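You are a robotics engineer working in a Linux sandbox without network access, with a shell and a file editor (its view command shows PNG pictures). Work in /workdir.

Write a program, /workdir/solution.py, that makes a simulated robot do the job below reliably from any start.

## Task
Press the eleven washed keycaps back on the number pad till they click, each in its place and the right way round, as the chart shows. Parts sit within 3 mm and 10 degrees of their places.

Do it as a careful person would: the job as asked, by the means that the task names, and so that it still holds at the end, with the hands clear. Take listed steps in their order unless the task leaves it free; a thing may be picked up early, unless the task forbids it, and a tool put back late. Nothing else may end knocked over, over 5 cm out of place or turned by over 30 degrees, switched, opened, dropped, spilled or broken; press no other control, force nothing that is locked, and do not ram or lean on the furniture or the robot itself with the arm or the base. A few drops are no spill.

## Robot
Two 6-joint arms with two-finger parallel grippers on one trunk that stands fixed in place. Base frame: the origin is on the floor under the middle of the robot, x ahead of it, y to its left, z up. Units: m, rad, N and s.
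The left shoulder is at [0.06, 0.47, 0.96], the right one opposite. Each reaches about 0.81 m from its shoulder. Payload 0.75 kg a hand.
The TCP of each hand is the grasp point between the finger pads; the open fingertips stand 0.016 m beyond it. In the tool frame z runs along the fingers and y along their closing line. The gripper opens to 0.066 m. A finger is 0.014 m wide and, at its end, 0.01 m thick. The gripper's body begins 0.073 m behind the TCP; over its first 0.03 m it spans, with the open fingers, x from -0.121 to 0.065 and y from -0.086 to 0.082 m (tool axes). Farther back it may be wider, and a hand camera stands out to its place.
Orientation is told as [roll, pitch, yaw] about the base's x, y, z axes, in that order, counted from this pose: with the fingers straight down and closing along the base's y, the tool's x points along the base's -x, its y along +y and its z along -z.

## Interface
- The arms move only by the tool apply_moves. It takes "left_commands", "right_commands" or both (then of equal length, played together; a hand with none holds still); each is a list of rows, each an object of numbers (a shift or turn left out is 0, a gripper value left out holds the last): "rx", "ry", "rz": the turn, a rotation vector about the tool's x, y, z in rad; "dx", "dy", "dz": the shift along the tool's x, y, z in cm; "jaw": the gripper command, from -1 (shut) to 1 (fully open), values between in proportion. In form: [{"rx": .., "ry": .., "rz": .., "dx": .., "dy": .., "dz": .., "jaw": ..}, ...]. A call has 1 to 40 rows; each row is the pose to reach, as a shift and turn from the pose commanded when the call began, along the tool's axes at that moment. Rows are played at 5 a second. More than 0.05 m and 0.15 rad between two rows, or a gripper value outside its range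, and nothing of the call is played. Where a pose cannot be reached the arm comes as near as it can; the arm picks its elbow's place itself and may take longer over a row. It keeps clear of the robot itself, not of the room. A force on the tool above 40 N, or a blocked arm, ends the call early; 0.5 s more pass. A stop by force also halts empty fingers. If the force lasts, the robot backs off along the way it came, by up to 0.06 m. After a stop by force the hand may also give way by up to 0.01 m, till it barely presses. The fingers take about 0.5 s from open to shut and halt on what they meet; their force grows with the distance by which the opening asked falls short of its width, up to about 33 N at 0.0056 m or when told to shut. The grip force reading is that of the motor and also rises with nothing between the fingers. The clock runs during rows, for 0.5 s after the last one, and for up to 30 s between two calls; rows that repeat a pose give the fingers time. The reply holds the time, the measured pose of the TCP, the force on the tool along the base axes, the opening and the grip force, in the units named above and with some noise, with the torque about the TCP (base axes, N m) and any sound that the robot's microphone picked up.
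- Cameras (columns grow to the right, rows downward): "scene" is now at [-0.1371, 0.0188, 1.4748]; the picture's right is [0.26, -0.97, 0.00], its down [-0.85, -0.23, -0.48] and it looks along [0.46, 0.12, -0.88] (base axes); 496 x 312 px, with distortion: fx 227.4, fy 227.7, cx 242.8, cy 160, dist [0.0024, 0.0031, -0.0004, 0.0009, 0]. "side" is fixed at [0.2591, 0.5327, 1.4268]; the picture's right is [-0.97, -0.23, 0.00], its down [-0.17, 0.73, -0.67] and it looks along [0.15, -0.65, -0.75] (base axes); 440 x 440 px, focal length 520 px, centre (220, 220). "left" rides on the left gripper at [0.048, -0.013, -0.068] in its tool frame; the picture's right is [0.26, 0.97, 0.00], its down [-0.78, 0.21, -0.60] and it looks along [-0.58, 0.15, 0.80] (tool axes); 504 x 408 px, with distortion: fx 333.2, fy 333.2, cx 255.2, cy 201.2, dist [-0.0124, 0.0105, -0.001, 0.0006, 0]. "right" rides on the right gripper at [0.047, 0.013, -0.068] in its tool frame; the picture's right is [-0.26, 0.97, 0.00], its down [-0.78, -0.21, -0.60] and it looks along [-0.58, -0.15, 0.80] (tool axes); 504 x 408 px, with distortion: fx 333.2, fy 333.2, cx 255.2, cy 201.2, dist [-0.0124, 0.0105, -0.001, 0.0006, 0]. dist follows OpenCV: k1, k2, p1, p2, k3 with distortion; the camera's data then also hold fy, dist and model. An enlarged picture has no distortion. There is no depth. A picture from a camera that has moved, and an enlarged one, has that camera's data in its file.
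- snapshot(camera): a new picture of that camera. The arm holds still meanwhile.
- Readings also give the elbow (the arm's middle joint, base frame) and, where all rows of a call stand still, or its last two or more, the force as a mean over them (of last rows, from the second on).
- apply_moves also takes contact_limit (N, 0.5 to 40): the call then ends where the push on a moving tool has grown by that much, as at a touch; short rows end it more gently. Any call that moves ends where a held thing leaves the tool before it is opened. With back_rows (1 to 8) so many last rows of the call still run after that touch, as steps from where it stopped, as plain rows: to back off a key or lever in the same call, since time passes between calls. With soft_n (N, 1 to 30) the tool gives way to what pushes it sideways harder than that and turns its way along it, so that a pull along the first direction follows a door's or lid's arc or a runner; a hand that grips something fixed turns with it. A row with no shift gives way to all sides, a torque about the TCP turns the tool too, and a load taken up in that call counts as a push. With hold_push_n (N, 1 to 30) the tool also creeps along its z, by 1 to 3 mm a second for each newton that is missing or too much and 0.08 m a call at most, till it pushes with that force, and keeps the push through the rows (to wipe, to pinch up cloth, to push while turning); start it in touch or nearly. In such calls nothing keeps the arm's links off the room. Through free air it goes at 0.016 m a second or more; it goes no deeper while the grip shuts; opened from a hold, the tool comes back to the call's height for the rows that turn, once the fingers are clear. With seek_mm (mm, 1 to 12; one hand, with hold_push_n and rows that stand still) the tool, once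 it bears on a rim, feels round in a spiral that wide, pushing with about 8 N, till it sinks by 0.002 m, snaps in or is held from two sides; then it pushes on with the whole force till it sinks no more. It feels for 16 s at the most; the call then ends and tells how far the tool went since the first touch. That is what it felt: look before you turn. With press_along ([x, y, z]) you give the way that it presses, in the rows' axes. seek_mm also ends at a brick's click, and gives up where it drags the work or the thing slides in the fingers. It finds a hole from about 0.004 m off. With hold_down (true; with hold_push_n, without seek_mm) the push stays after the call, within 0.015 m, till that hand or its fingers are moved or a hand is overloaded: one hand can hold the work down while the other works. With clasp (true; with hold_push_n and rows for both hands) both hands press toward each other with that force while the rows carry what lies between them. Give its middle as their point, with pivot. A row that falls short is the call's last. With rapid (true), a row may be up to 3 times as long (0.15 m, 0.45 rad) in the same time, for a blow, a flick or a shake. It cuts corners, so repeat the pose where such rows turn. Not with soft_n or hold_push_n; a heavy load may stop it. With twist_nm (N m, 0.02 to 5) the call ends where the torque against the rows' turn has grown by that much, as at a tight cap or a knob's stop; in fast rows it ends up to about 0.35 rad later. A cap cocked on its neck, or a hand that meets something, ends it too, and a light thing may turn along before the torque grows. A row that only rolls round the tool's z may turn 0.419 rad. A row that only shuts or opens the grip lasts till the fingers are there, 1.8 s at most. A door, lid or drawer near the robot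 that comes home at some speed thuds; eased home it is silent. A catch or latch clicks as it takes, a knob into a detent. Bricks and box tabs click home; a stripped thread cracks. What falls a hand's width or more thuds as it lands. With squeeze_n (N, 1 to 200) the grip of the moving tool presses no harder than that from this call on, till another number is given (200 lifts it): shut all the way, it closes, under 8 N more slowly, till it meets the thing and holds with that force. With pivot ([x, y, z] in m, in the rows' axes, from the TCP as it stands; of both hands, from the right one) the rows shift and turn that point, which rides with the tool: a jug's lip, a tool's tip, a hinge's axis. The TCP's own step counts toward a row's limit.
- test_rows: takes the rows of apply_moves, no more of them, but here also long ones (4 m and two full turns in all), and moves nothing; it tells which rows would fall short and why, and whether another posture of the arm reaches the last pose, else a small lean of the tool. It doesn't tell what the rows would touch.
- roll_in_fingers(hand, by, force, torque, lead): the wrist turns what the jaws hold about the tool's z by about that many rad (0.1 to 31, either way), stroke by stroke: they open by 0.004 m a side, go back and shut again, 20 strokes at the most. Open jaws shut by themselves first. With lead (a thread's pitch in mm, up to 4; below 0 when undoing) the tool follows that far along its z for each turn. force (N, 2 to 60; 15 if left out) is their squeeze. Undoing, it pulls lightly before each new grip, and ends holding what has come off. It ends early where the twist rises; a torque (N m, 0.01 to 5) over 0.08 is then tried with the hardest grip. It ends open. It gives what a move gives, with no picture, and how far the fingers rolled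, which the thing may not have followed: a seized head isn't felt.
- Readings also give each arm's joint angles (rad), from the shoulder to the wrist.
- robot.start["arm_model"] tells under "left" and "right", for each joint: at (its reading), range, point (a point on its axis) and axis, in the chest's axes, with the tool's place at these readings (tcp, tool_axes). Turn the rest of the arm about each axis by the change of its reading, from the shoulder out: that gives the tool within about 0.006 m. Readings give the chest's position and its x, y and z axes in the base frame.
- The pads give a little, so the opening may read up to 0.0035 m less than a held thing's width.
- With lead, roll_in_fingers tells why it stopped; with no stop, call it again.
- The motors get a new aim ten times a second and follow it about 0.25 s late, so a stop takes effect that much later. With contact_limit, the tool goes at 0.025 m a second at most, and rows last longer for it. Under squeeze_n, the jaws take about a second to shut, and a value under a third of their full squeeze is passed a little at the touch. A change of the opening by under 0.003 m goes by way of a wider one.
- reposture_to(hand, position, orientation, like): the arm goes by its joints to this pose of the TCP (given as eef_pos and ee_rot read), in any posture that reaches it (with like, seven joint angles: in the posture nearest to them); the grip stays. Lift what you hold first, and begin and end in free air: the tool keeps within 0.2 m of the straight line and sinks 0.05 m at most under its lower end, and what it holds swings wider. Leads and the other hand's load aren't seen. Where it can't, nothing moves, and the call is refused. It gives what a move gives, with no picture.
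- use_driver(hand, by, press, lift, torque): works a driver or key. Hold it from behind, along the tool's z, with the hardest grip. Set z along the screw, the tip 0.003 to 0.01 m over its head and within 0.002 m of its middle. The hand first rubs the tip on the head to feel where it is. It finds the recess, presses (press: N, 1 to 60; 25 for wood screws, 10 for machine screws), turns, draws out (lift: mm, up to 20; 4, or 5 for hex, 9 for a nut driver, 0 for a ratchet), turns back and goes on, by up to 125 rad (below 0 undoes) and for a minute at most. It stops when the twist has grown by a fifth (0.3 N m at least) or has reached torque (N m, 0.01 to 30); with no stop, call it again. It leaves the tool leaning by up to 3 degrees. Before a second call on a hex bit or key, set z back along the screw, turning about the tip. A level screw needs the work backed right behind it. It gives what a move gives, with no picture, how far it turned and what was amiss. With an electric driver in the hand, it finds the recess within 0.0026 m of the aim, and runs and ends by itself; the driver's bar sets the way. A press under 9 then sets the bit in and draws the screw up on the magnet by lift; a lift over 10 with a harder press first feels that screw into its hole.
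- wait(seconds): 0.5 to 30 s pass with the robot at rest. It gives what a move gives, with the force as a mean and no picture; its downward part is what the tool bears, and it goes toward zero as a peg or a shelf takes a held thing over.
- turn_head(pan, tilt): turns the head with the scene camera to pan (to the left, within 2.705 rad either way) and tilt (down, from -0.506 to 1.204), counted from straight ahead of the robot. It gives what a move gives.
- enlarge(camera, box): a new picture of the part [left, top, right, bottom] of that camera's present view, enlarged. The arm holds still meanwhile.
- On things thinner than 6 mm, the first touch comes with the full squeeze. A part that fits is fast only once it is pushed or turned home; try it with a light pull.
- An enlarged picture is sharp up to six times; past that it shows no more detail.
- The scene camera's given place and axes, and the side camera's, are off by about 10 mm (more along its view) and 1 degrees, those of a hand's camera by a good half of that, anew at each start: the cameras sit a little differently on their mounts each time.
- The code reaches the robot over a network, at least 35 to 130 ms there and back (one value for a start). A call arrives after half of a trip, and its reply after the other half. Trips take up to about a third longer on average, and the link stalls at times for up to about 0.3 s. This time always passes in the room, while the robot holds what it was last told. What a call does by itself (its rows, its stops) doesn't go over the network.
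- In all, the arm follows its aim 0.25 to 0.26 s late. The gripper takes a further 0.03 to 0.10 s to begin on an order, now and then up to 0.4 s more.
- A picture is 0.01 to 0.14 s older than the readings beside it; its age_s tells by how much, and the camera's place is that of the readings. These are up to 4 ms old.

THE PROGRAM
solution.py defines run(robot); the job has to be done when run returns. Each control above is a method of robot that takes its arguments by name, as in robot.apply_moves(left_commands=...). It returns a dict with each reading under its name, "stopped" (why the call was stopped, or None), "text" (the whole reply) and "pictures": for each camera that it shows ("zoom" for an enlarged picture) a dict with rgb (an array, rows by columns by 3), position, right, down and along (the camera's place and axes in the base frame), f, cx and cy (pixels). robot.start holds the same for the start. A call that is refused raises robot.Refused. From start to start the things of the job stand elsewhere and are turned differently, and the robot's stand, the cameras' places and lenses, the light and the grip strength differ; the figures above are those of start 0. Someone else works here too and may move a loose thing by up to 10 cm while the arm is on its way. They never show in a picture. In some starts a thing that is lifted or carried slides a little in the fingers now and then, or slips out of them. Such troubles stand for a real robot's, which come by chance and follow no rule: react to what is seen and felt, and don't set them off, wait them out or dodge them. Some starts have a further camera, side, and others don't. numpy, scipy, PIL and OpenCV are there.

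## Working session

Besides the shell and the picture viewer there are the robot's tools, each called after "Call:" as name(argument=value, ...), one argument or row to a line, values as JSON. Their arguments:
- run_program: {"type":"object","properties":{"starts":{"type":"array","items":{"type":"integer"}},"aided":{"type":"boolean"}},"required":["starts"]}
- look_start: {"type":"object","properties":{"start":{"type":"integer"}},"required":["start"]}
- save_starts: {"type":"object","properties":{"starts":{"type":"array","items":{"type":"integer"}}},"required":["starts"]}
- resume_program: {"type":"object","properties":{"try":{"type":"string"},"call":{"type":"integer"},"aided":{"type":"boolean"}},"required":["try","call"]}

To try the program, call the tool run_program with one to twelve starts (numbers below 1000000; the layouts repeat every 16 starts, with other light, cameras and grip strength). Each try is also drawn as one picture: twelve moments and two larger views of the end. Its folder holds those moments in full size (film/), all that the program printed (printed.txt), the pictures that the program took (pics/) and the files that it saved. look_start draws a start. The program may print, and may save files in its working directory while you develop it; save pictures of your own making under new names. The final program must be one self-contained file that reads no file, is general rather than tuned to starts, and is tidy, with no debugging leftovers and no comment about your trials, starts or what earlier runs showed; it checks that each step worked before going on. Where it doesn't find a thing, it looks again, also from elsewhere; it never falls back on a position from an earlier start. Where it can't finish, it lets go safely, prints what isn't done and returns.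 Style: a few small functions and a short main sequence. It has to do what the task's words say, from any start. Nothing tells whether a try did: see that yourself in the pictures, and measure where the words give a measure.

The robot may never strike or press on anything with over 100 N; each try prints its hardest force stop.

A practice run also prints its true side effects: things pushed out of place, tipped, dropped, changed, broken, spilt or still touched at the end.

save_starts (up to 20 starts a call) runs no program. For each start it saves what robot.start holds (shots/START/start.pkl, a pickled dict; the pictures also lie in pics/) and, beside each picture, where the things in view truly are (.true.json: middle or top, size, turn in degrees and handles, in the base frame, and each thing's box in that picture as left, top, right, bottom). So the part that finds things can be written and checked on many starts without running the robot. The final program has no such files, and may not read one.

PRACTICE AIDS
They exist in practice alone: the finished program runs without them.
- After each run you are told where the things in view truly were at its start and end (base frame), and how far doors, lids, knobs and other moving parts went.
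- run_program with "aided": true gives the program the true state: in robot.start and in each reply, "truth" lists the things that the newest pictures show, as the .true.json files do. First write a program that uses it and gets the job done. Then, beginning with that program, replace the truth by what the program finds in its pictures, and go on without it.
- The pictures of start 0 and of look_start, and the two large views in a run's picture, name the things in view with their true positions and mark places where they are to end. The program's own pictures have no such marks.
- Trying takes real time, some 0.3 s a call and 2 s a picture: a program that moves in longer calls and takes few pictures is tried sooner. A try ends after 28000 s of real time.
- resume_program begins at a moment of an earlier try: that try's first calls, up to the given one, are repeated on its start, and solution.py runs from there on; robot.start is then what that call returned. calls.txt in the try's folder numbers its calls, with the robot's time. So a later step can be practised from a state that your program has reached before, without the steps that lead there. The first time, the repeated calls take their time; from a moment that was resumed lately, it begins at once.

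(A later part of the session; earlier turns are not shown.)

```bash
cd /workdir; head -50 runs/020_start4/printed.txt; echo; head -62 runs/020_start12/printed.txt
```

```text
   8 #5 pad [395.08  29.73 771.53]
  46 #21 right fingers [ 0.13 -6.23 -1.05] errors [-1.43  0.36 -0.01  3.26 -0.73 -0.59] bench 735.3
  83 #39 left fingers [-6.16 -1.77  1.24] errors [-1.29  0.21  0.26  0.87  1.42 -1.68] bench 735.2
 132 #58 found True []
 132 #58 == 0 right cost 1.2 yaw 90 lean 0 roll at [451. -87.] 
 165 #76   held yaw 90 lean -1 roll -1 xy [ 0.4 -1.8] low -8.0 w 34.9 n6
 167 #77   SETBACK 0 stopped in row 7 (right hand): the held thing left the tool; the commanded pose is now the measured one n0 ([462.0, -110.0, 746.0], 0, 122.0, 0.751)
 186 #83   let go yaw 90 lean -1 roll -1 xy [ 0.4 -1.8] low -8.0 from xyz [108.6 102.  -15. ] rot [  0.   2. -89.] elbow 1.00 n1
 188 #85 == 0 right cost 0.8 yaw 0 lean 0 roll  at [440. -59.] 
 202 #89   SETBACK 0 it is not where it was n0 ([462.0, -110.0, 746.0], 0, 122.0, 0.751)
 209 #92 found True []
 209 #92 == 0 right cost 1.8 yaw -180 lean -30  at [ 461. -105.] 
 242 #112   held yaw 179 lean -30 roll 0 xy [-5.3  0.1] low -7.8 w 15.5 n9
 255 #122   let go yaw 179 lean -30 roll 0 xy [-5.5  0.1] low -7.7 from xyz [0.7 0.2 4.3] rot [-0.  0.  0.] elbow 1.39 n2
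 261 #127   lies xyz [-0.4  0.   1.3] rot [ 0. -0.  0.] ([342.0, 45.0, 764.0], 0, -91.0, 0.77)
 267 #131   click n1 F [0.9, 3.2, 14.1]
 267 #131 == . left cost 0.0 yaw 0 lean 0 roll  at [386. 206.] 
 289 #143   held yaw -0 lean -1 roll -0 xy [-0.9 -0.1] low -9.5 w 16.2 n3
 305 #155   let go yaw -0 lean -0 roll 1 xy [-1.3 -0. ] low -9.3 from xyz [-0.1  0.3  4. ] rot [-0. -0.  1.] elbow 1.24 n5
 311 #160   lies xyz [ 0.  -0.1  1.4] rot [-0.  0.  1.] ([339.0, 18.0, 764.0], 0, -91.0, 0.77)
 317 #164   click n1 F [0.1, 2.9, 12.1]
 317 #164 == 4 left cost 0.0 yaw -180 lean 0 ro at [279.  -7.] 
 329 #173   held yaw 180 lean -0 roll -0 xy [0.7 0.2] low -8.2 w 16.3 n3
 351 #192   SETBACK 4 the cap does not come to rest over its stem n5 ([381.0, 55.0, 767.0], 1, -92.0, 0.773)
 361 #196   let go yaw 180 lean 1 roll -0 xy [0.8 0.2] low -8.2 from xyz [-60.6   0.  -15.2] rot [  0.   0. -88.] elbow 1.53 n1
 364 #198 == 4 left cost 0.0 yaw 0 lean 0 roll  at [379. 120.] 
 384 #209   held yaw -1 lean 1 roll -1 xy [-0.7 -0.2] low -8.0 w 16.0 n4
 403 #228   let go yaw -0 lean 0 roll -0 xy [-0.7 -0.1] low -7.6 from xyz [-1.6  0.2  4. ] rot [ 0. -0. -0.] elbow 1.26 n5
 409 #233   lies xyz [0.3 0.  1.3] rot [ 0. -1.  0.] ([379.0, 55.0, 764.0], 0, -92.0, 0.77)
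 415 #237   click n1 F [2.1, -1.7, 14.5]
 415 #237 == 5 left cost 1.2 yaw -180 lean 16 r at [269. 140.] 
 426 #245   held yaw 179 lean 15 roll -2 xy [5.1 0.2] low -7.9 w 16.3 n2
 452 #264   let go yaw 178 lean 15 roll -3 xy [4.9 0.3] low -8.8 from xyz [-1.4  0.8  5.2] rot [-0.  0.  0.] elbow 1.45 n5
 460 #269   lies xyz [-0.1 -0.3  1.2] rot [-1. -1.  1.] ([378.0, 36.0, 764.0], 0, -92.0, 0.77)
 467 #273   click n1 F [1.1, 0.6, 11.6]
 467 #273 == 6 right cost 0.5 yaw 0 lean 0 roll  at [322. -93.] 
 489 #284   held yaw -0 lean 0 roll -0 xy [-1.7 -0.3] low -7.8 w 16.2 n2
 491 #285   SETBACK 6 stopped in row 4 (right hand): the held thing left the tool; the commanded pose is now the measured one n0 ([324.0, -97.0, 746.0], 0, -176.0, 0.751)
 499 #290 found True []
 499 #290 == 6 right cost 0.5 yaw 0 lean 0 roll  at [323. -93.] 
 516 #299   held yaw -1 lean 0 roll -0 xy [-2.  -0.3] low -7.9 w 15.9 n2
 519 #300   SETBACK 6 stopped in row 7 (right hand): the held thing left the tool; the commanded pose is now the measured one n0 ([332.0, -131.0, 746.0], 0, -152.0, 0.751)
 527 #305 found True []
 527 #305 == 6 right cost 0.6 yaw -180 lean 0 ro at [ 330. -126.] 
 541 #313   held yaw 180 lean 0 roll -2 xy [-0.6  0.1] low -8.9 w 16.2 n2
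 555 #324   let go yaw 180 lean -1 roll -2 xy [-0.8  0.2] low -9.1 from xyz [-0.1 -0.1  3.3] rot [-0. -1. -0.] elbow 0.76 n4
 561 #329   lies xyz [ 0.4 -0.3  1.3] rot [-0. -0.  0.] ([378.0, 15.0, 764.0], 0, -92.0, 0.77)
 568 #333   click n1 F [3.2, 4.5, 13.2]
 568 #333 == 8 left cost 0.0 yaw -90 lean 0 rol at [429. 152.] 
 592 #345   held yaw -90 lean 0 roll 3 xy [0.  0.1] low -9.4 w 16.1 n3

   8 #5 pad [496.53  -5.62 765.1 ]
  43 #20 right fingers [ 3.84 -0.73  2.19] errors [-0.53  1.82 -1.54  0.34  0.97 -2.61] bench 728.4
  79 #37 left fingers [ 7.83  0.64 -3.97] errors [ 0.82  1.02  0.41 -4.13 -0.36 -1.49] bench 729.7
 167 #70 found True []
 167 #70 == 0 right cost 1.2 yaw -180 lean -23  at [ 530. -122.] 
 187 #80   held yaw -180 lean -22 roll -0 xy [-5.7  0. ] low -8.4 w 15.8 n2
 201 #91   let go yaw -180 lean -22 roll -0 xy [-5.7 -0. ] low -8.2 from xyz [ 0.1 -0.1  4.1] rot [ 0. -0. -0.] elbow 0.96 n3
 207 #96   lies xyz [-0.3  0.7  1.3] rot [-0.  0. -1.] ([461.0, 14.0, 764.0], 0, -100.0, 0.77)
 218 #102   click n3 F [2.2, 1.7, 11.7]
 218 #102 == . left cost 1.4 yaw 0 lean -23 rol at [470. 223.] 
 238 #113   held yaw -0 lean -24 roll -1 xy [ 7.7 -0. ] low -7.5 w 15.1 n2
 279 #140   SETBACK . the cap does not come to rest over its stem n13 ([455.0, -15.0, 769.0], 1, -99.0, 0.775)
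 286 #143   let go yaw 10 lean -43 roll -1 xy [9.5 0.5] low -7.4 from xyz [-52.5 -57.  -16.2] rot [  1.   3. -29.] elbow 1.32 n1
 289 #145 == . right cost 1.0 yaw -180 lean -16  at [402.  49.] 
 331 #168   held yaw -180 lean -16 roll 1 xy [-5.5  0.1] low -7.5 w 15.1 n10
 348 #180   let go yaw -180 lean -20 roll -1 xy [-5.6  0.1] low -6.7 from xyz [-0.  -1.   4.4] rot [-0. -3. -0.] elbow 1.06 n5
 353 #185   lies xyz [-0.1  0.3  1.5] rot [ 0. -0. -0.] ([455.0, -13.0, 764.0], 0, -100.0, 0.77)
 362 #190   click n2 F [-0.6, -1.2, 10.1]
 362 #190 == 4 right cost 2.3 yaw -180 lean -30  at [ 370. -122.] 
 376 #199   held yaw -179 lean -30 roll -2 xy [-5.7  0. ] low -8.3 w 15.0 n3
 386 #208   let go yaw -179 lean -30 roll -2 xy [-6.   0.1] low -8.4 from xyz [-0.4  0.7  4.5] rot [0. 0. 0.] elbow 0.92 n2
 392 #213   lies xyz [ 0.1 -0.3  1.5] rot [-0.  1.  0.] ([498.0, 18.0, 764.0], 0, -100.0, 0.77)
 401 #218   click n2 F [3.1, 3.3, 12.4]
 401 #218 == 5 left cost 4.4 yaw 0 lean -23 rol at [399. -18.] 
 440 #240   held yaw 1 lean -23 roll -0 xy [ 5.5 -0. ] low -7.3 w 15.0 n9
 488 #270   SETBACK 5 the cap does not come to rest over its stem n16 ([489.0, -3.0, 767.0], 1, -98.0, 0.773)
 505 #277   let go yaw 7 lean -28 roll -0 xy [7.  0.2] low -8.3 from xyz [-69.8 -69.4 -14.9] rot [  0.  -2. -28.] elbow 1.30 n5
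 508 #279 == 5 right cost 1.7 yaw -180 lean -30  at [429.  82.] 
 541 #296   held yaw 180 lean -30 roll -1 xy [-4.9  0.2] low -7.2 w 15.0 n8
 569 #315   let go yaw -179 lean -32 roll 0 xy [-4.8  0.1] low -6.8 from xyz [-0.4 -0.8  6.2] rot [-0. -0.  0.] elbow 1.08 n10
 575 #320   lies xyz [-0.1 -0.1  1.4] rot [-0. -0.  7.] ([490.0, -2.0, 764.0], 0, -92.0, 0.77)
 583 #324   click n2 F [-2.4, -3.1, 5.1]
 583 #324 == 6 right cost 2.6 yaw -180 lean -16  at [ 452. -187.] 
 597 #333   held yaw -180 lean -16 roll -0 xy [-5.9  0.2] low -8.8 w 15.8 n3
 613 #345   let go yaw -180 lean -15 roll -0 xy [-5.9  0.1] low -8.5 from xyz [-0.6  0.8  4.1] rot [-0.  1. -0.] elbow 0.83 n5
 620 #350   lies xyz [ 0.2 -0.2  1.4] rot [0. 0. 2.] ([486.0, -21.0, 764.0], 0, -96.0, 0.77)
 626 #353   click n1 F [-0.6, -1.6, 6.2]
 626 #353 == 8 left cost 4.0 yaw 0 lean -30 rol at [511. 152.] 
 645 #364   held yaw -0 lean -30 roll -0 xy [ 4.8 -0.1] low -7.2 w 15.4 n2
 678 #386   SETBACK 8 the cap does not come to rest over its stem n8 ([506.0, -7.0, 775.0], 0, -98.0, 0.781)
 686 #389   let go yaw -3 lean -29 roll 9 xy [ 5.3 -0.3] low -10.0 from xyz [-88.2  31.2 -14.8] rot [-8. -2.  7.] elbow 0.91 n1
 689 #391 == 8 left cost 1.9 yaw 90 lean -30 ro at [547.  80.] 
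 704 #400   held yaw 90 lean -30 roll -1 xy [-0.   4.7] low -7.2 w 15.1 n2
 729 #418   let go yaw 89 lean -28 roll 0 xy [0.1 4.5] low -6.8 from xyz [ 0.2 -0.   5.1] rot [0. 0. 0.] elbow 0.82 n9
 735 #423   lies xyz [ 0.2 -0.   1.4] rot [ 0. -0.  0.] ([508.0, -4.0, 764.0], 0, -98.0, 0.77)
 744 #428   click n2 F [2.2, 1.1, 12.3]
 744 #428 == 2 right cost 2.8 yaw 0 lean 16 roll at [ 503. -179.] 
 763 #439   held yaw 1 lean 15 roll 0 xy [-4.6 -0.1] low -7.3 w 15.6 n2
 777 #449   let go yaw 0 lean 15 roll 0 xy [-4.5 -0.2] low -7.4 from xyz [ 0.2 -0.9  9.7] rot [-0. -0. -0.] elbow 0.80 n2
 783 #454   lies xyz [-0.2  0.2  1.7] rot [-0.  1.  0.] ([470.0, 1.0, 764.0], 0, -98.0, 0.77)
 788 #457   click n1 F [-5.1, -6.3, 7.0]
 788 #457 == 7 right cost 4.8 yaw 0 lean 23 roll at [403. -73.] 
 804 #466   held yaw 0 lean 23 roll 1 xy [-4.2  0.2] low -7.9 w 16.4 n2
 815 #473   SETBACK 7 out of reach n2 ([510.0, 14.0, 770.0], 4, -100.0, 0.777)
 838 #481   let go yaw -0 lean 22 roll -3 xy [-4.2  0.2] low -7.8 from xyz [112.1  27.5 -15.7] rot [  3.  -1. -82.] elbow 1.24 n4
 841 #483 == 7 right cost 2.5 yaw -180 lean -30  at [ 518. -100.] 
 861 #494   held yaw 180 lean -30 roll 0 xy [-5.   0.2] low -7.8 w 15.2 n4
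 881 #509   let go yaw 178 lean -31 roll 4 xy [-5.7  0.4] low -8.9 from xyz [0.  0.5 9.2] rot [ 0. -0.  0.] elbow 0.69 n5
 888 #514   lies xyz [ 0.3 -0.2  1.5] rot [0. 0. 0.] ([510.0, 15.0, 764.0], 0, -98.0, 0.77)
 893 #517   click n1 F [5.6, 4.0, 7.3]
 893 #517 == 9 left cost 5.7 yaw 0 lean -40 rol at [591. 131.] 
 916 #529   held yaw 1 lean -40 roll -0 xy [4.3 0.1] low -7.2 w 14.9 n3
```

```bash
cd /workdir; python3 dev/lg.py 020_start4 160 188 | cut -c1-170; python3 dev/lg.py 020_start4 484 492| cut -c1-170;  python3 dev/lg.py 020_start4 512 520| cut -c1-170; python3 dev/lg.py 020_start4 714 745 out/a1.png| cut -c1-170; python3 dev/lg.py 019_start4 327 340 | cut -c1-170; cat dev/x7.py; cut -c1-200 runs/017_start7/printed.txt | tail -32
```

```text
71 160.0 apply r 7 [448.5 -92.8 757. ] [   3.1    0.8 -159.9] F [-0.8 -0.2 -1.3] w 46.0 0.1  
72 162.0 apply r 7 [450.4 -91.6 758.8] [   2.9    1.1 -160.1] F [ 1.1  1.9 -0.4] w 46.0 0.1  
73 164.1 apply r 1 [451.  -91.2 759.9] [   2.8    1.3 -160.1] F [ 0.5  0.8 -0.1] w 35.0 3.7  
74 164.8 apply r 1 [451.1 -91.2 760. ] [   2.8    1.3 -160.1] F [ 0.4  0.1 -0.3] w 34.9 3.7  
75 pic right [158, 118, 291, 227]
76 167.1 apply r 20 [448.9 -89.  795.4] [   3.3    1.2 -163.7] F [-0.1  0.5  0.5] w 24.8 0.0 stopped in row 7 (right hand): the held thing left the tool; the commanded po
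77 168.7 apply r 5 [451.8 -87.2 815.4] [   2.5    2.4 -163.3] F [-1.1 -1.1 -1.4] w 0.0 22.0  
78 169.5 repos r 0 [452.1 -87.1 815.5] [   2.5    2.5 -163.3] F [ 1.9  3.  -0.4] w 0.0 21.4  
79 175.6 apply r 20 [448.7 -79.  856.8] [-3.   1.7 87.1] F [-2.6 -3.4  0. ] w 0.0 22.3  
80 180.2 apply r 20 [443.1 -67.9 856.1] [  0.2  -3.4 -49.2] F [-4.8 -6.5  0.5] w 0.0 21.6  
81 183.6 apply r 14 [441.  -65.  770.6] [  2.1  -2.3 -89.8] F [-1.  -2.1 -0.2] w 0.0 21.9  
82 185.6 apply r 7 [442.5 -63.5 761.7] [  2.3  -1.9 -89.4] F [ 2.6  2.1 -1.6] w 0.0 21.8  
83 186.5 apply r 1 [442.6 -63.4 761.7] [  2.4  -1.9 -89.4] F [ 1.4  1.6 -0.2] w 6.0 0.0  
280 485.8 apply r 7 [322.2 -95.2 759.9] [   1.8    1.9 -174.2] F [ 0.3  1.1 -1.2] w 27.1 0.0  
281 487.9 apply r 1 [322.9 -94.7 759.8] [   1.7    2.1 -174.1] F [-1.2 -0.4  1.1] w 16.3 3.2  
282 488.7 apply r 1 [322.9 -94.7 759.9] [   1.7    2.1 -174.1] F [ 0.7 -0.6 -0.3] w 16.2 3.6  
283 pic right [161, 116, 296, 225]
284 490.6 apply r 20 [325.8 -92.1 787.2] [   1.2    2.8 -174.2] F [0.7 2.2 1. ] w 0.0 7.7 stopped in row 4 (right hand): the held thing left the tool; the commanded pose 
295 513.6 apply r 7 [323.3 -94.8 759.9] [   1.5    2.  -174.4] F [ 0.7  2.2 -0.8] w 26.9 0.0  
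296 515.7 apply r 1 [323.2 -94.9 760. ] [   1.5    2.  -174.4] F [ 0.9  2.8 -0.2] w 15.9 3.5  
297 516.4 apply r 1 [323.1 -95.  760. ] [   1.5    2.  -174.4] F [1.5 2.6 0.9] w 15.9 3.6  
298 pic right [162, 118, 296, 226]
299 518.9 apply r 20 [326.5 -93.4 794.3] [  1.8   2.5 176.6] F [ 1.3  3.1 -1.6] w 2.1 0.1 stopped in row 7 (right hand): the held thing left the tool; the commanded pose 
417 714.6 apply r 7 [404.1 -95.7 759.3] [-2.7  0.  57.6] F [ 2.4  2.8 -0.6] w 26.8 0.1  
418 716.7 apply r 1 [403.3 -95.7 759.4] [-2.5  0.1 57.8] F [2.  2.6 0.1] w 16.1 2.7  
419 717.5 apply r 1 [403.3 -95.7 759.4] [-2.5  0.1 57.8] F [1.7 2.4 1.1] w 16.1 3.0  
420 pic right [153, 115, 289, 225]
421 722.3 apply r 20 [362.7  20.9 798.3] [  1.5   3.1 165.1] F [-5.  -8.6  0.4] w 16.1 2.8  
422 723.9 apply r 5 [357.9  36.8 798.8] [  2.2   2.7 178.8] F [ 1.2 -0.2 -1. ] w 16.1 2.7  
423 pic right [158, 117, 294, 227]
424 pic right [0, 0, 437, 354]
425 727.9 apply r 17 [358.8  25.5 799. ] [  1.9   2.7 172.1] F [-5.  -9.5  0.2] w 0.2 4.5 stopped in row 6 (right hand): the held thing left the tool; the commanded pose 
426 729.4 apply r 5 [359.6  29.4 815.3] [  1.    3.2 172.3] F [-1.5 -5.3 -1. ] w 0.2 4.2  
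427 730.2 repos r 0 [359.2  29.8 815.3] [  0.9   3.  172.2] F [3.4 6.9 1. ] w 0.2 4.3  
428 735.0 apply r 20 [ 303.6 -304.6  966.4] [-3.1 -0.1 45.9] F [5.  3.4 0.6] w 0.2 3.8  
429 737.5 apply r 10 [ 282.1 -428.1 1018.6] [-2.7 -1.9 -0.5] F [-0.1  0.   0.7] w 0.2 4.7  
430 742.3 apply l 20 [359.9  24.1 839.9] [  1.4   5.9 -56.1] F [-6.2  6.7 -0.6] w 65.8 0.0  
431 743.2 apply l 2 [360.5  23.2 841.6] [  1.3   5.7 -56.1] F [ 0.6 -1.2  0.3] w 65.8 0.0  
432 pic left [73, 0, 419, 280]
433 pic left [171, 51, 312, 165]
85 328.9 apply r 7 [449.9 -91.6 757.9] [   3.     0.9 -160.2] F [ 1.4  0.6 -0.8] w 45.0 0.0  
86 330.3 apply r 1 [450.  -91.4 758. ] [   3.     0.9 -160.2] F [ 1.   0.9 -0.2] w 35.9 2.4  
87 331.1 apply r 1 [450.  -91.4 758. ] [   3.     0.9 -160.2] F [ 0.4  0.6 -0.2] w 35.9 2.6  
88 pic right [159, 122, 285, 224]
89 336.3 apply r 20 [396.4 -23.5 797.2] [-1.9  2.8 99.3] F [-3.8 -5.6  1.7] w 35.9 2.4  
def find_held(view,name,guess,hand):
    best=(0,guess,None)
    p,C,l=fit_cap(view,name,guess,spread(6,2))
    if l>.985: return l,p,C
    for roll,tilt in ((0,0),(.17,0),(-.17,0),(0,.35),(0,-.35)):
        g=hand@twist([roll,tilt,0,0,0,0])@inv(hand)@guess; g[:3,3]=guess[:3,3]
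        F=search_caps(view,g,9,[name],np.radians([-8,0,8]),.4)
        if not F: continue
        p,C,l=fit_cap(view,name,guess,spread(15,4),F[0][2]); p,C,l=fit_cap(view,name,guess,spread(15,4),p)
        if l>best[0]: best=(l,p,C)
        if l>.985: break
    return best
def held(a):
    v=a.look(box_points(a.pose@a.held,12,12)); l,p,C=find_held(v,a.holding,a.in_camera@a.held,a.in_camera)
    if l<.7: raise Setback('gone')
    a.held=H=inv(a.in_camera)@p
    return '[%.2f x%.1f z%.1f p%.0f r%.0f w%.1f f%.1f]'%(l,H[0,3],H[2,3],*np.degrees(H[:2,2]),a.width,a.reply[a.side+'_finger_force'])
def qsettle(a,pose,within,tries=6):
    for i in range(tries):
        off=a.lower_to(pose,.7 if i==0 else .35)
        if norm(off*(1,1,.7))<within: break
    return off
import io,contextlib
def quiet(f,*a):
    with contextlib.redirect_stdout(io.StringIO()): return f(*a)
def tr(robot,name):
    t=robot.truth[NAMES[name]]; return np.array(t['centre'])*1e3,t['tilt'],t['yaw']
def main(robot):
    arms,w=quiet(prepare,robot,['right']); a=arms[1]; bad=set()
    conds=[(d,s) for d in (6.5,9.5) for s in (1.5,33,4,10)]
    for cyc in range(24):
        depth,sq=conds[(cyc*3)%8]; out='%d d%.1f s%.1f '%(cyc,depth,sq)
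        robot.snapshot(camera='scene') if cyc==0 else None
        opts=[]
        for n in CAPS:
            if n in bad or n=='0' or NAMES[n] not in robot.truth: continue
            c,tilt,yaw=tr(robot,n)
            if tilt>3 or c[2]>750 or c[2]<740 or c[0]<270: continue
            if norm(c[:2]-w.pose(n)[:2,3])>8: w.put(n,robot.true(n))
            for k in range(4):
                q=a.posture(w.pose(n)@hand((0,0,-depth),k*np.pi/2))
                if q is not None and q[2]>.5 and abs(q[5])<2.2: opts.append((norm(c[:2]-(380,-170))+abs(q[5])*10,n,k))
        if not opts: break
        _,name,k=min(opts); G=hand((0,0,-depth),k*np.pi/2); out+=name+' t%.0f '%a.reply['t']
        try:
            a.move(shift(0,0,max(25,a.pose[2,3]-w.bench-12))@w.pose(name)@G,width=28); C=quiet(see_cap,w,a,name)
            if norm(robot.true(name)[:2,3]-C[:2,3])>8: print('moved'); continue
            qsettle(a,shift(0,0,depth+4)@C@G,2); C=quiet(see_cap,w,a,name)
            qsettle(a,C@G,1.1); a.holding=name
            a.grip(0,squeeze_n=sq)
            for _ in range(3):
                if a.reply['right_finger_force']>.5*min(sq,10): break
                a.play([a.command]*2)
            a.held=inv(a.pose)@C; out+=held(a); home=a.pose; t0=a.reply['t']
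            a.move(shift(0,0,35)@home); out+=' up'+held(a)
            for j in range(2):
                a.move(shift(0,-70,35)@home,shift(0,0,35)@home); out+=' go'+held(a)
            a.move(shift(0,0,2)@C@inv(a.held)@frame(inv(frame(a.held[:3,:3]))[:3,:3]*0+np.eye(3)) if 0 else shift(0,0,1)@home,pace=12); out+=' dn'+held(a)
            a.grip(28,squeeze_n=200); a.holding=None; a.move(shift(0,0,35)@home); a.look(); w.put(name,robot.true(name)); out+=' %.0fs'%(a.reply['t']-t0)
        except Setback as e:
            p=a.pose[:3,3]; out+=' LOST %s t%.1f at %s'%(str(e)[:22],a.reply['t'],p.round()); a.holding=None
            a.command=a.angles+a.leads.mean(1)/2
            up=a.pose.copy(); up[2,3]=w.bench+90; a.move(up,width=66); robot.truth.pop(NAMES[name]); a.look(); 
            if NAMES[name] not in robot.truth: robot.snapshot(camera='scene')
            out+=' -> '+(str(tr(robot,name)) if NAMES[name] in robot.truth else 'unseen')
        print(out)
    park(a)
0 d6.5 s1.5 6 t28 [1.00 x-0.2 z-6.5 p-0 r-0 w15.6 f1.6] up[0.99 x-0.2 z-6.6 p-0 r-1 w15.6 f2.2] go[0.99 x-0.2 z-5.2 p-0 r-9 w15.8 f1.6] go[0.99 x-0.3 z-5.1 p-0 r-9 w15.8 f1.6] dn[1.00 x-0.2 z-6.1 p0 r
1 d6.5 s10.0 6 t51 [1.00 x0.8 z-7.1 p-0 r-1 w15.8 f8.8] up[0.99 x0.8 z-7.1 p-0 r-1 w15.3 f8.8] go[0.99 x0.8 z-7.2 p-0 r-1 w15.3 f8.5] go[0.99 x0.9 z-7.2 p-0 r-1 w15.3 f8.7] dn[1.00 x0.8 z-7.2 p-0 r-1 
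2 d9.5 s4.0 6 t69 [1.00 x-0.9 z-9.1 p-0 r0 w16.4 f8.9] up[0.99 x-0.9 z-9.0 p-0 r0 w16.6 f4.6] go[1.00 x-0.9 z-9.1 p-0 r-0 w16.6 f4.7] go[0.99 x-0.9 z-9.1 p-0 r-0 w16.6 f5.0] dn[1.00 x-0.9 z-9.1 p-0 r0
3 d6.5 s33.0 6 t87 [1.00 x0.5 z-7.1 p-0 r1 w15.1 f22.8] up[0.99 x0.5 z-7.0 p-0 r1 w15.1 f22.4] go[0.99 x0.5 z-7.0 p-0 r1 w15.1 f22.9] go[0.99 x0.5 z-7.1 p-0 r1 w15.1 f23.2] dn[1.00 x0.5 z-7.1 p-0 r1 w
4 d9.5 s1.5 6 t106 [1.00 x-0.5 z-9.8 p-0 r1 w16.7 f3.9] up[0.99 x-0.4 z-9.5 p-0 r3 w16.7 f2.6] go[0.99 x-0.5 z-9.3 p-0 r4 w16.7 f2.4] go[0.99 x-0.5 z-9.3 p-0 r4 w16.7 f2.2] dn[1.00 x-0.5 z-9.3 p-0 r4 
5 d9.5 s10.0 6 t124 [1.00 x0.4 z-10.6 p-0 r-1 w16.8 f8.3] up[0.99 x0.4 z-10.7 p-0 r-1 w16.7 f8.8] go[0.99 x0.5 z-9.9 p-0 r-6 w16.7 f9.2] go[0.99 x0.4 z-9.9 p-0 r-6 w16.7 f8.9] dn[0.99 x0.4 z-9.9 p-0 r
6 d6.5 s4.0 6 t142 [1.00 x-0.3 z-7.0 p-0 r0 w15.7 f5.6] up[0.99 x-0.3 z-7.0 p-0 r-0 w15.7 f5.4] go[0.99 x-0.3 z-7.1 p-0 r-0 w15.7 f5.7] go[0.99 x-0.2 z-5.7 p-1 r0 w15.2 f4.6] dn[0.99 x-0.3 z-5.5 p-1 r
7 d9.5 s33.0 6 t160 [1.00 x-0.1 z-9.6 p-0 r-2 w16.0 f23.2] up[0.99 x-0.0 z-9.8 p-0 r-2 w16.0 f23.1] go[0.99 x0.0 z-9.8 p-0 r-2 w16.0 f23.3] LOST stopped in row 9 (righ t173.7 at [ 320. -272.  776.] ->
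8 d6.5 s1.5 7 t175 [0.99 x0.3 z-6.8 p-0 r-1 w15.8 f2.7] up[1.00 x0.3 z-6.8 p-0 r-1 w15.8 f2.5] go[1.00 x0.3 z-5.5 p-0 r-9 w15.7 f2.9] LOST stopped in row 5 (righ t195.5 at [ 487. -124.  787.] -> (arra
9 d6.5 s10.0 7 t197 [0.99 x-1.2 z-5.4 p-0 r1 w15.1 f5.5] up[0.99 x-1.3 z-5.3 p-0 r1 w14.9 f8.9] go[0.98 x-1.2 z-4.6 p0 r6 w14.8 f8.5] go[0.97 x-1.1 z-4.7 p-0 r7 w14.8 f9.0] dn[0.98 x-1.1 z-4.6 p-0 r6 
10 d9.5 s4.0 7 t223 [1.00 x-0.6 z-9.5 p0 r-1 w16.6 f5.1] up[0.99 x-0.6 z-9.4 p0 r-1 w16.6 f4.7] go[0.99 x-0.6 z-8.6 p0 r3 w16.5 f4.6] go[0.99 x-0.6 z-8.5 p0 r4 w16.5 f3.6] dn[0.99 x-0.6 z-8.5 p0 r3 w1
11 d6.5 s33.0 7 t246 [0.99 x-0.6 z-7.5 p0 r-1 w15.2 f23.0] up[0.99 x-0.7 z-7.5 p0 r-1 w15.2 f22.9] go[0.99 x-0.7 z-7.5 p0 r-1 w15.2 f22.8] go[0.99 x-0.6 z-7.5 p0 r-1 w15.1 f22.4] dn[1.00 x-0.6 z-7.5 p
12 d9.5 s1.5 7 t267 [1.00 x-0.2 z-12.2 p-0 r-0 w17.6 f6.6] up[0.99 x-0.2 z-12.2 p-0 r0 w17.7 f2.6] go[0.99 x-0.1 z-12.2 p-0 r0 w17.7 f2.9] go[0.99 x-0.1 z-12.2 p-0 r0 w17.7 f2.8] dn[1.00 x-0.1 z-12.2 
13 d9.5 s10.0 7 t295 [1.00 x0.9 z-10.6 p-0 r0 w16.8 f8.8] up[0.99 x0.8 z-10.6 p-1 r0 w16.5 f8.9] go[0.99 x0.8 z-10.6 p-1 r0 w16.5 f8.8] go[0.99 x0.9 z-10.6 p-1 r0 w16.5 f8.5] dn[1.00 x0.9 z-10.6 p-1 r
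14 d6.5 s4.0 7 t315 [1.00 x0.7 z-7.9 p0 r-0 w16.0 f3.3] up[0.99 x0.7 z-8.0 p-0 r-0 w16.0 f3.0] go[0.99 x0.8 z-8.0 p-0 r-0 w16.0 f3.5] go[0.99 x0.8 z-8.0 p-0 r-1 w16.0 f3.0] dn[1.00 x0.8 z-7.9 p-0 r-0 
15 d9.5 s33.0 7 t335 [1.00 x-0.9 z-10.0 p0 r2 w16.4 f23.0] up[0.99 x-1.0 z-10.0 p0 r2 w16.4 f22.8] go[0.99 x-0.9 z-10.1 p0 r2 w16.3 f23.0] go[0.99 x-0.9 z-9.9 p0 r2 w16.3 f23.0] dn[1.00 x-0.9 z-10.0 p
16 d6.5 s1.5 7 t363 [0.99 x1.7 z-4.9 p-0 r-1 w14.6 f9.1] up[0.99 x1.7 z-4.9 p-0 r-1 w14.9 f2.4] go[0.99 x1.8 z-4.4 p-1 r2 w14.7 f2.2] go[0.99 x1.9 z-4.4 p-1 r2 w14.7 f2.4] dn[0.99 x1.9 z-4.4 p-1 r2 w1
17 d6.5 s10.0 7 t391 [0.99 x0.2 z-6.7 p-0 r0 w14.9 f8.9] up[0.99 x0.3 z-6.7 p-0 r0 w14.9 f8.3] go[0.99 x0.3 z-6.7 p-0 r0 w14.9 f8.5] go[0.99 x0.3 z-6.7 p-0 r0 w14.9 f8.6] dn[0.99 x0.4 z-6.7 p-0 r0 w14
18 d9.5 s4.0 7 t415 [0.99 x-0.1 z-9.6 p-0 r-0 w16.7 f4.7] up[0.99 x-0.1 z-9.7 p-0 r-0 w16.7 f5.0] go[0.99 x-0.1 z-9.3 p-0 r1 w16.6 f4.8] go[0.99 x-0.1 z-9.3 p-0 r1 w16.6 f4.3] dn[0.99 x-0.1 z-9.5 p-0 
19 d6.5 s33.0 7 t441 [0.99 x-1.6 z-7.1 p0 r-1 w15.1 f22.8] up[0.99 x-1.6 z-7.1 p0 r-1 w15.1 f23.3] LOST stopped in row 9 (righ t454.7 at [ 519. -157.  772.] -> (array([ 532., -175.,  746.]), 0, -97.0)
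20 d9.5 s1.5 7 t456  LOST stopped in row 5 (righ t470.8 at [ 534. -160.  774.] -> (array([ 532., -175.,  746.]), 0, -97.0)
21 d9.5 s10.0 7 t472  LOST stopped in row 4 (righ t477.8 at [ 545. -167.  784.] -> (array([ 532., -175.,  746.]), 0, -97.0)
22 d6.5 s4.0 7 t479  LOST stopped in row 4 (righ t484.3 at [ 542. -165.  781.] -> (array([ 532., -175.,  746.]), 0, -97.0)
23 d9.5 s33.0 7 t486  LOST stopped in row 4 (righ t489.6 at [ 538. -164.  780.] -> (array([ 532., -175.,  746.]), 0, -97.0)
calls 432 pictures 166 cpu 67
```

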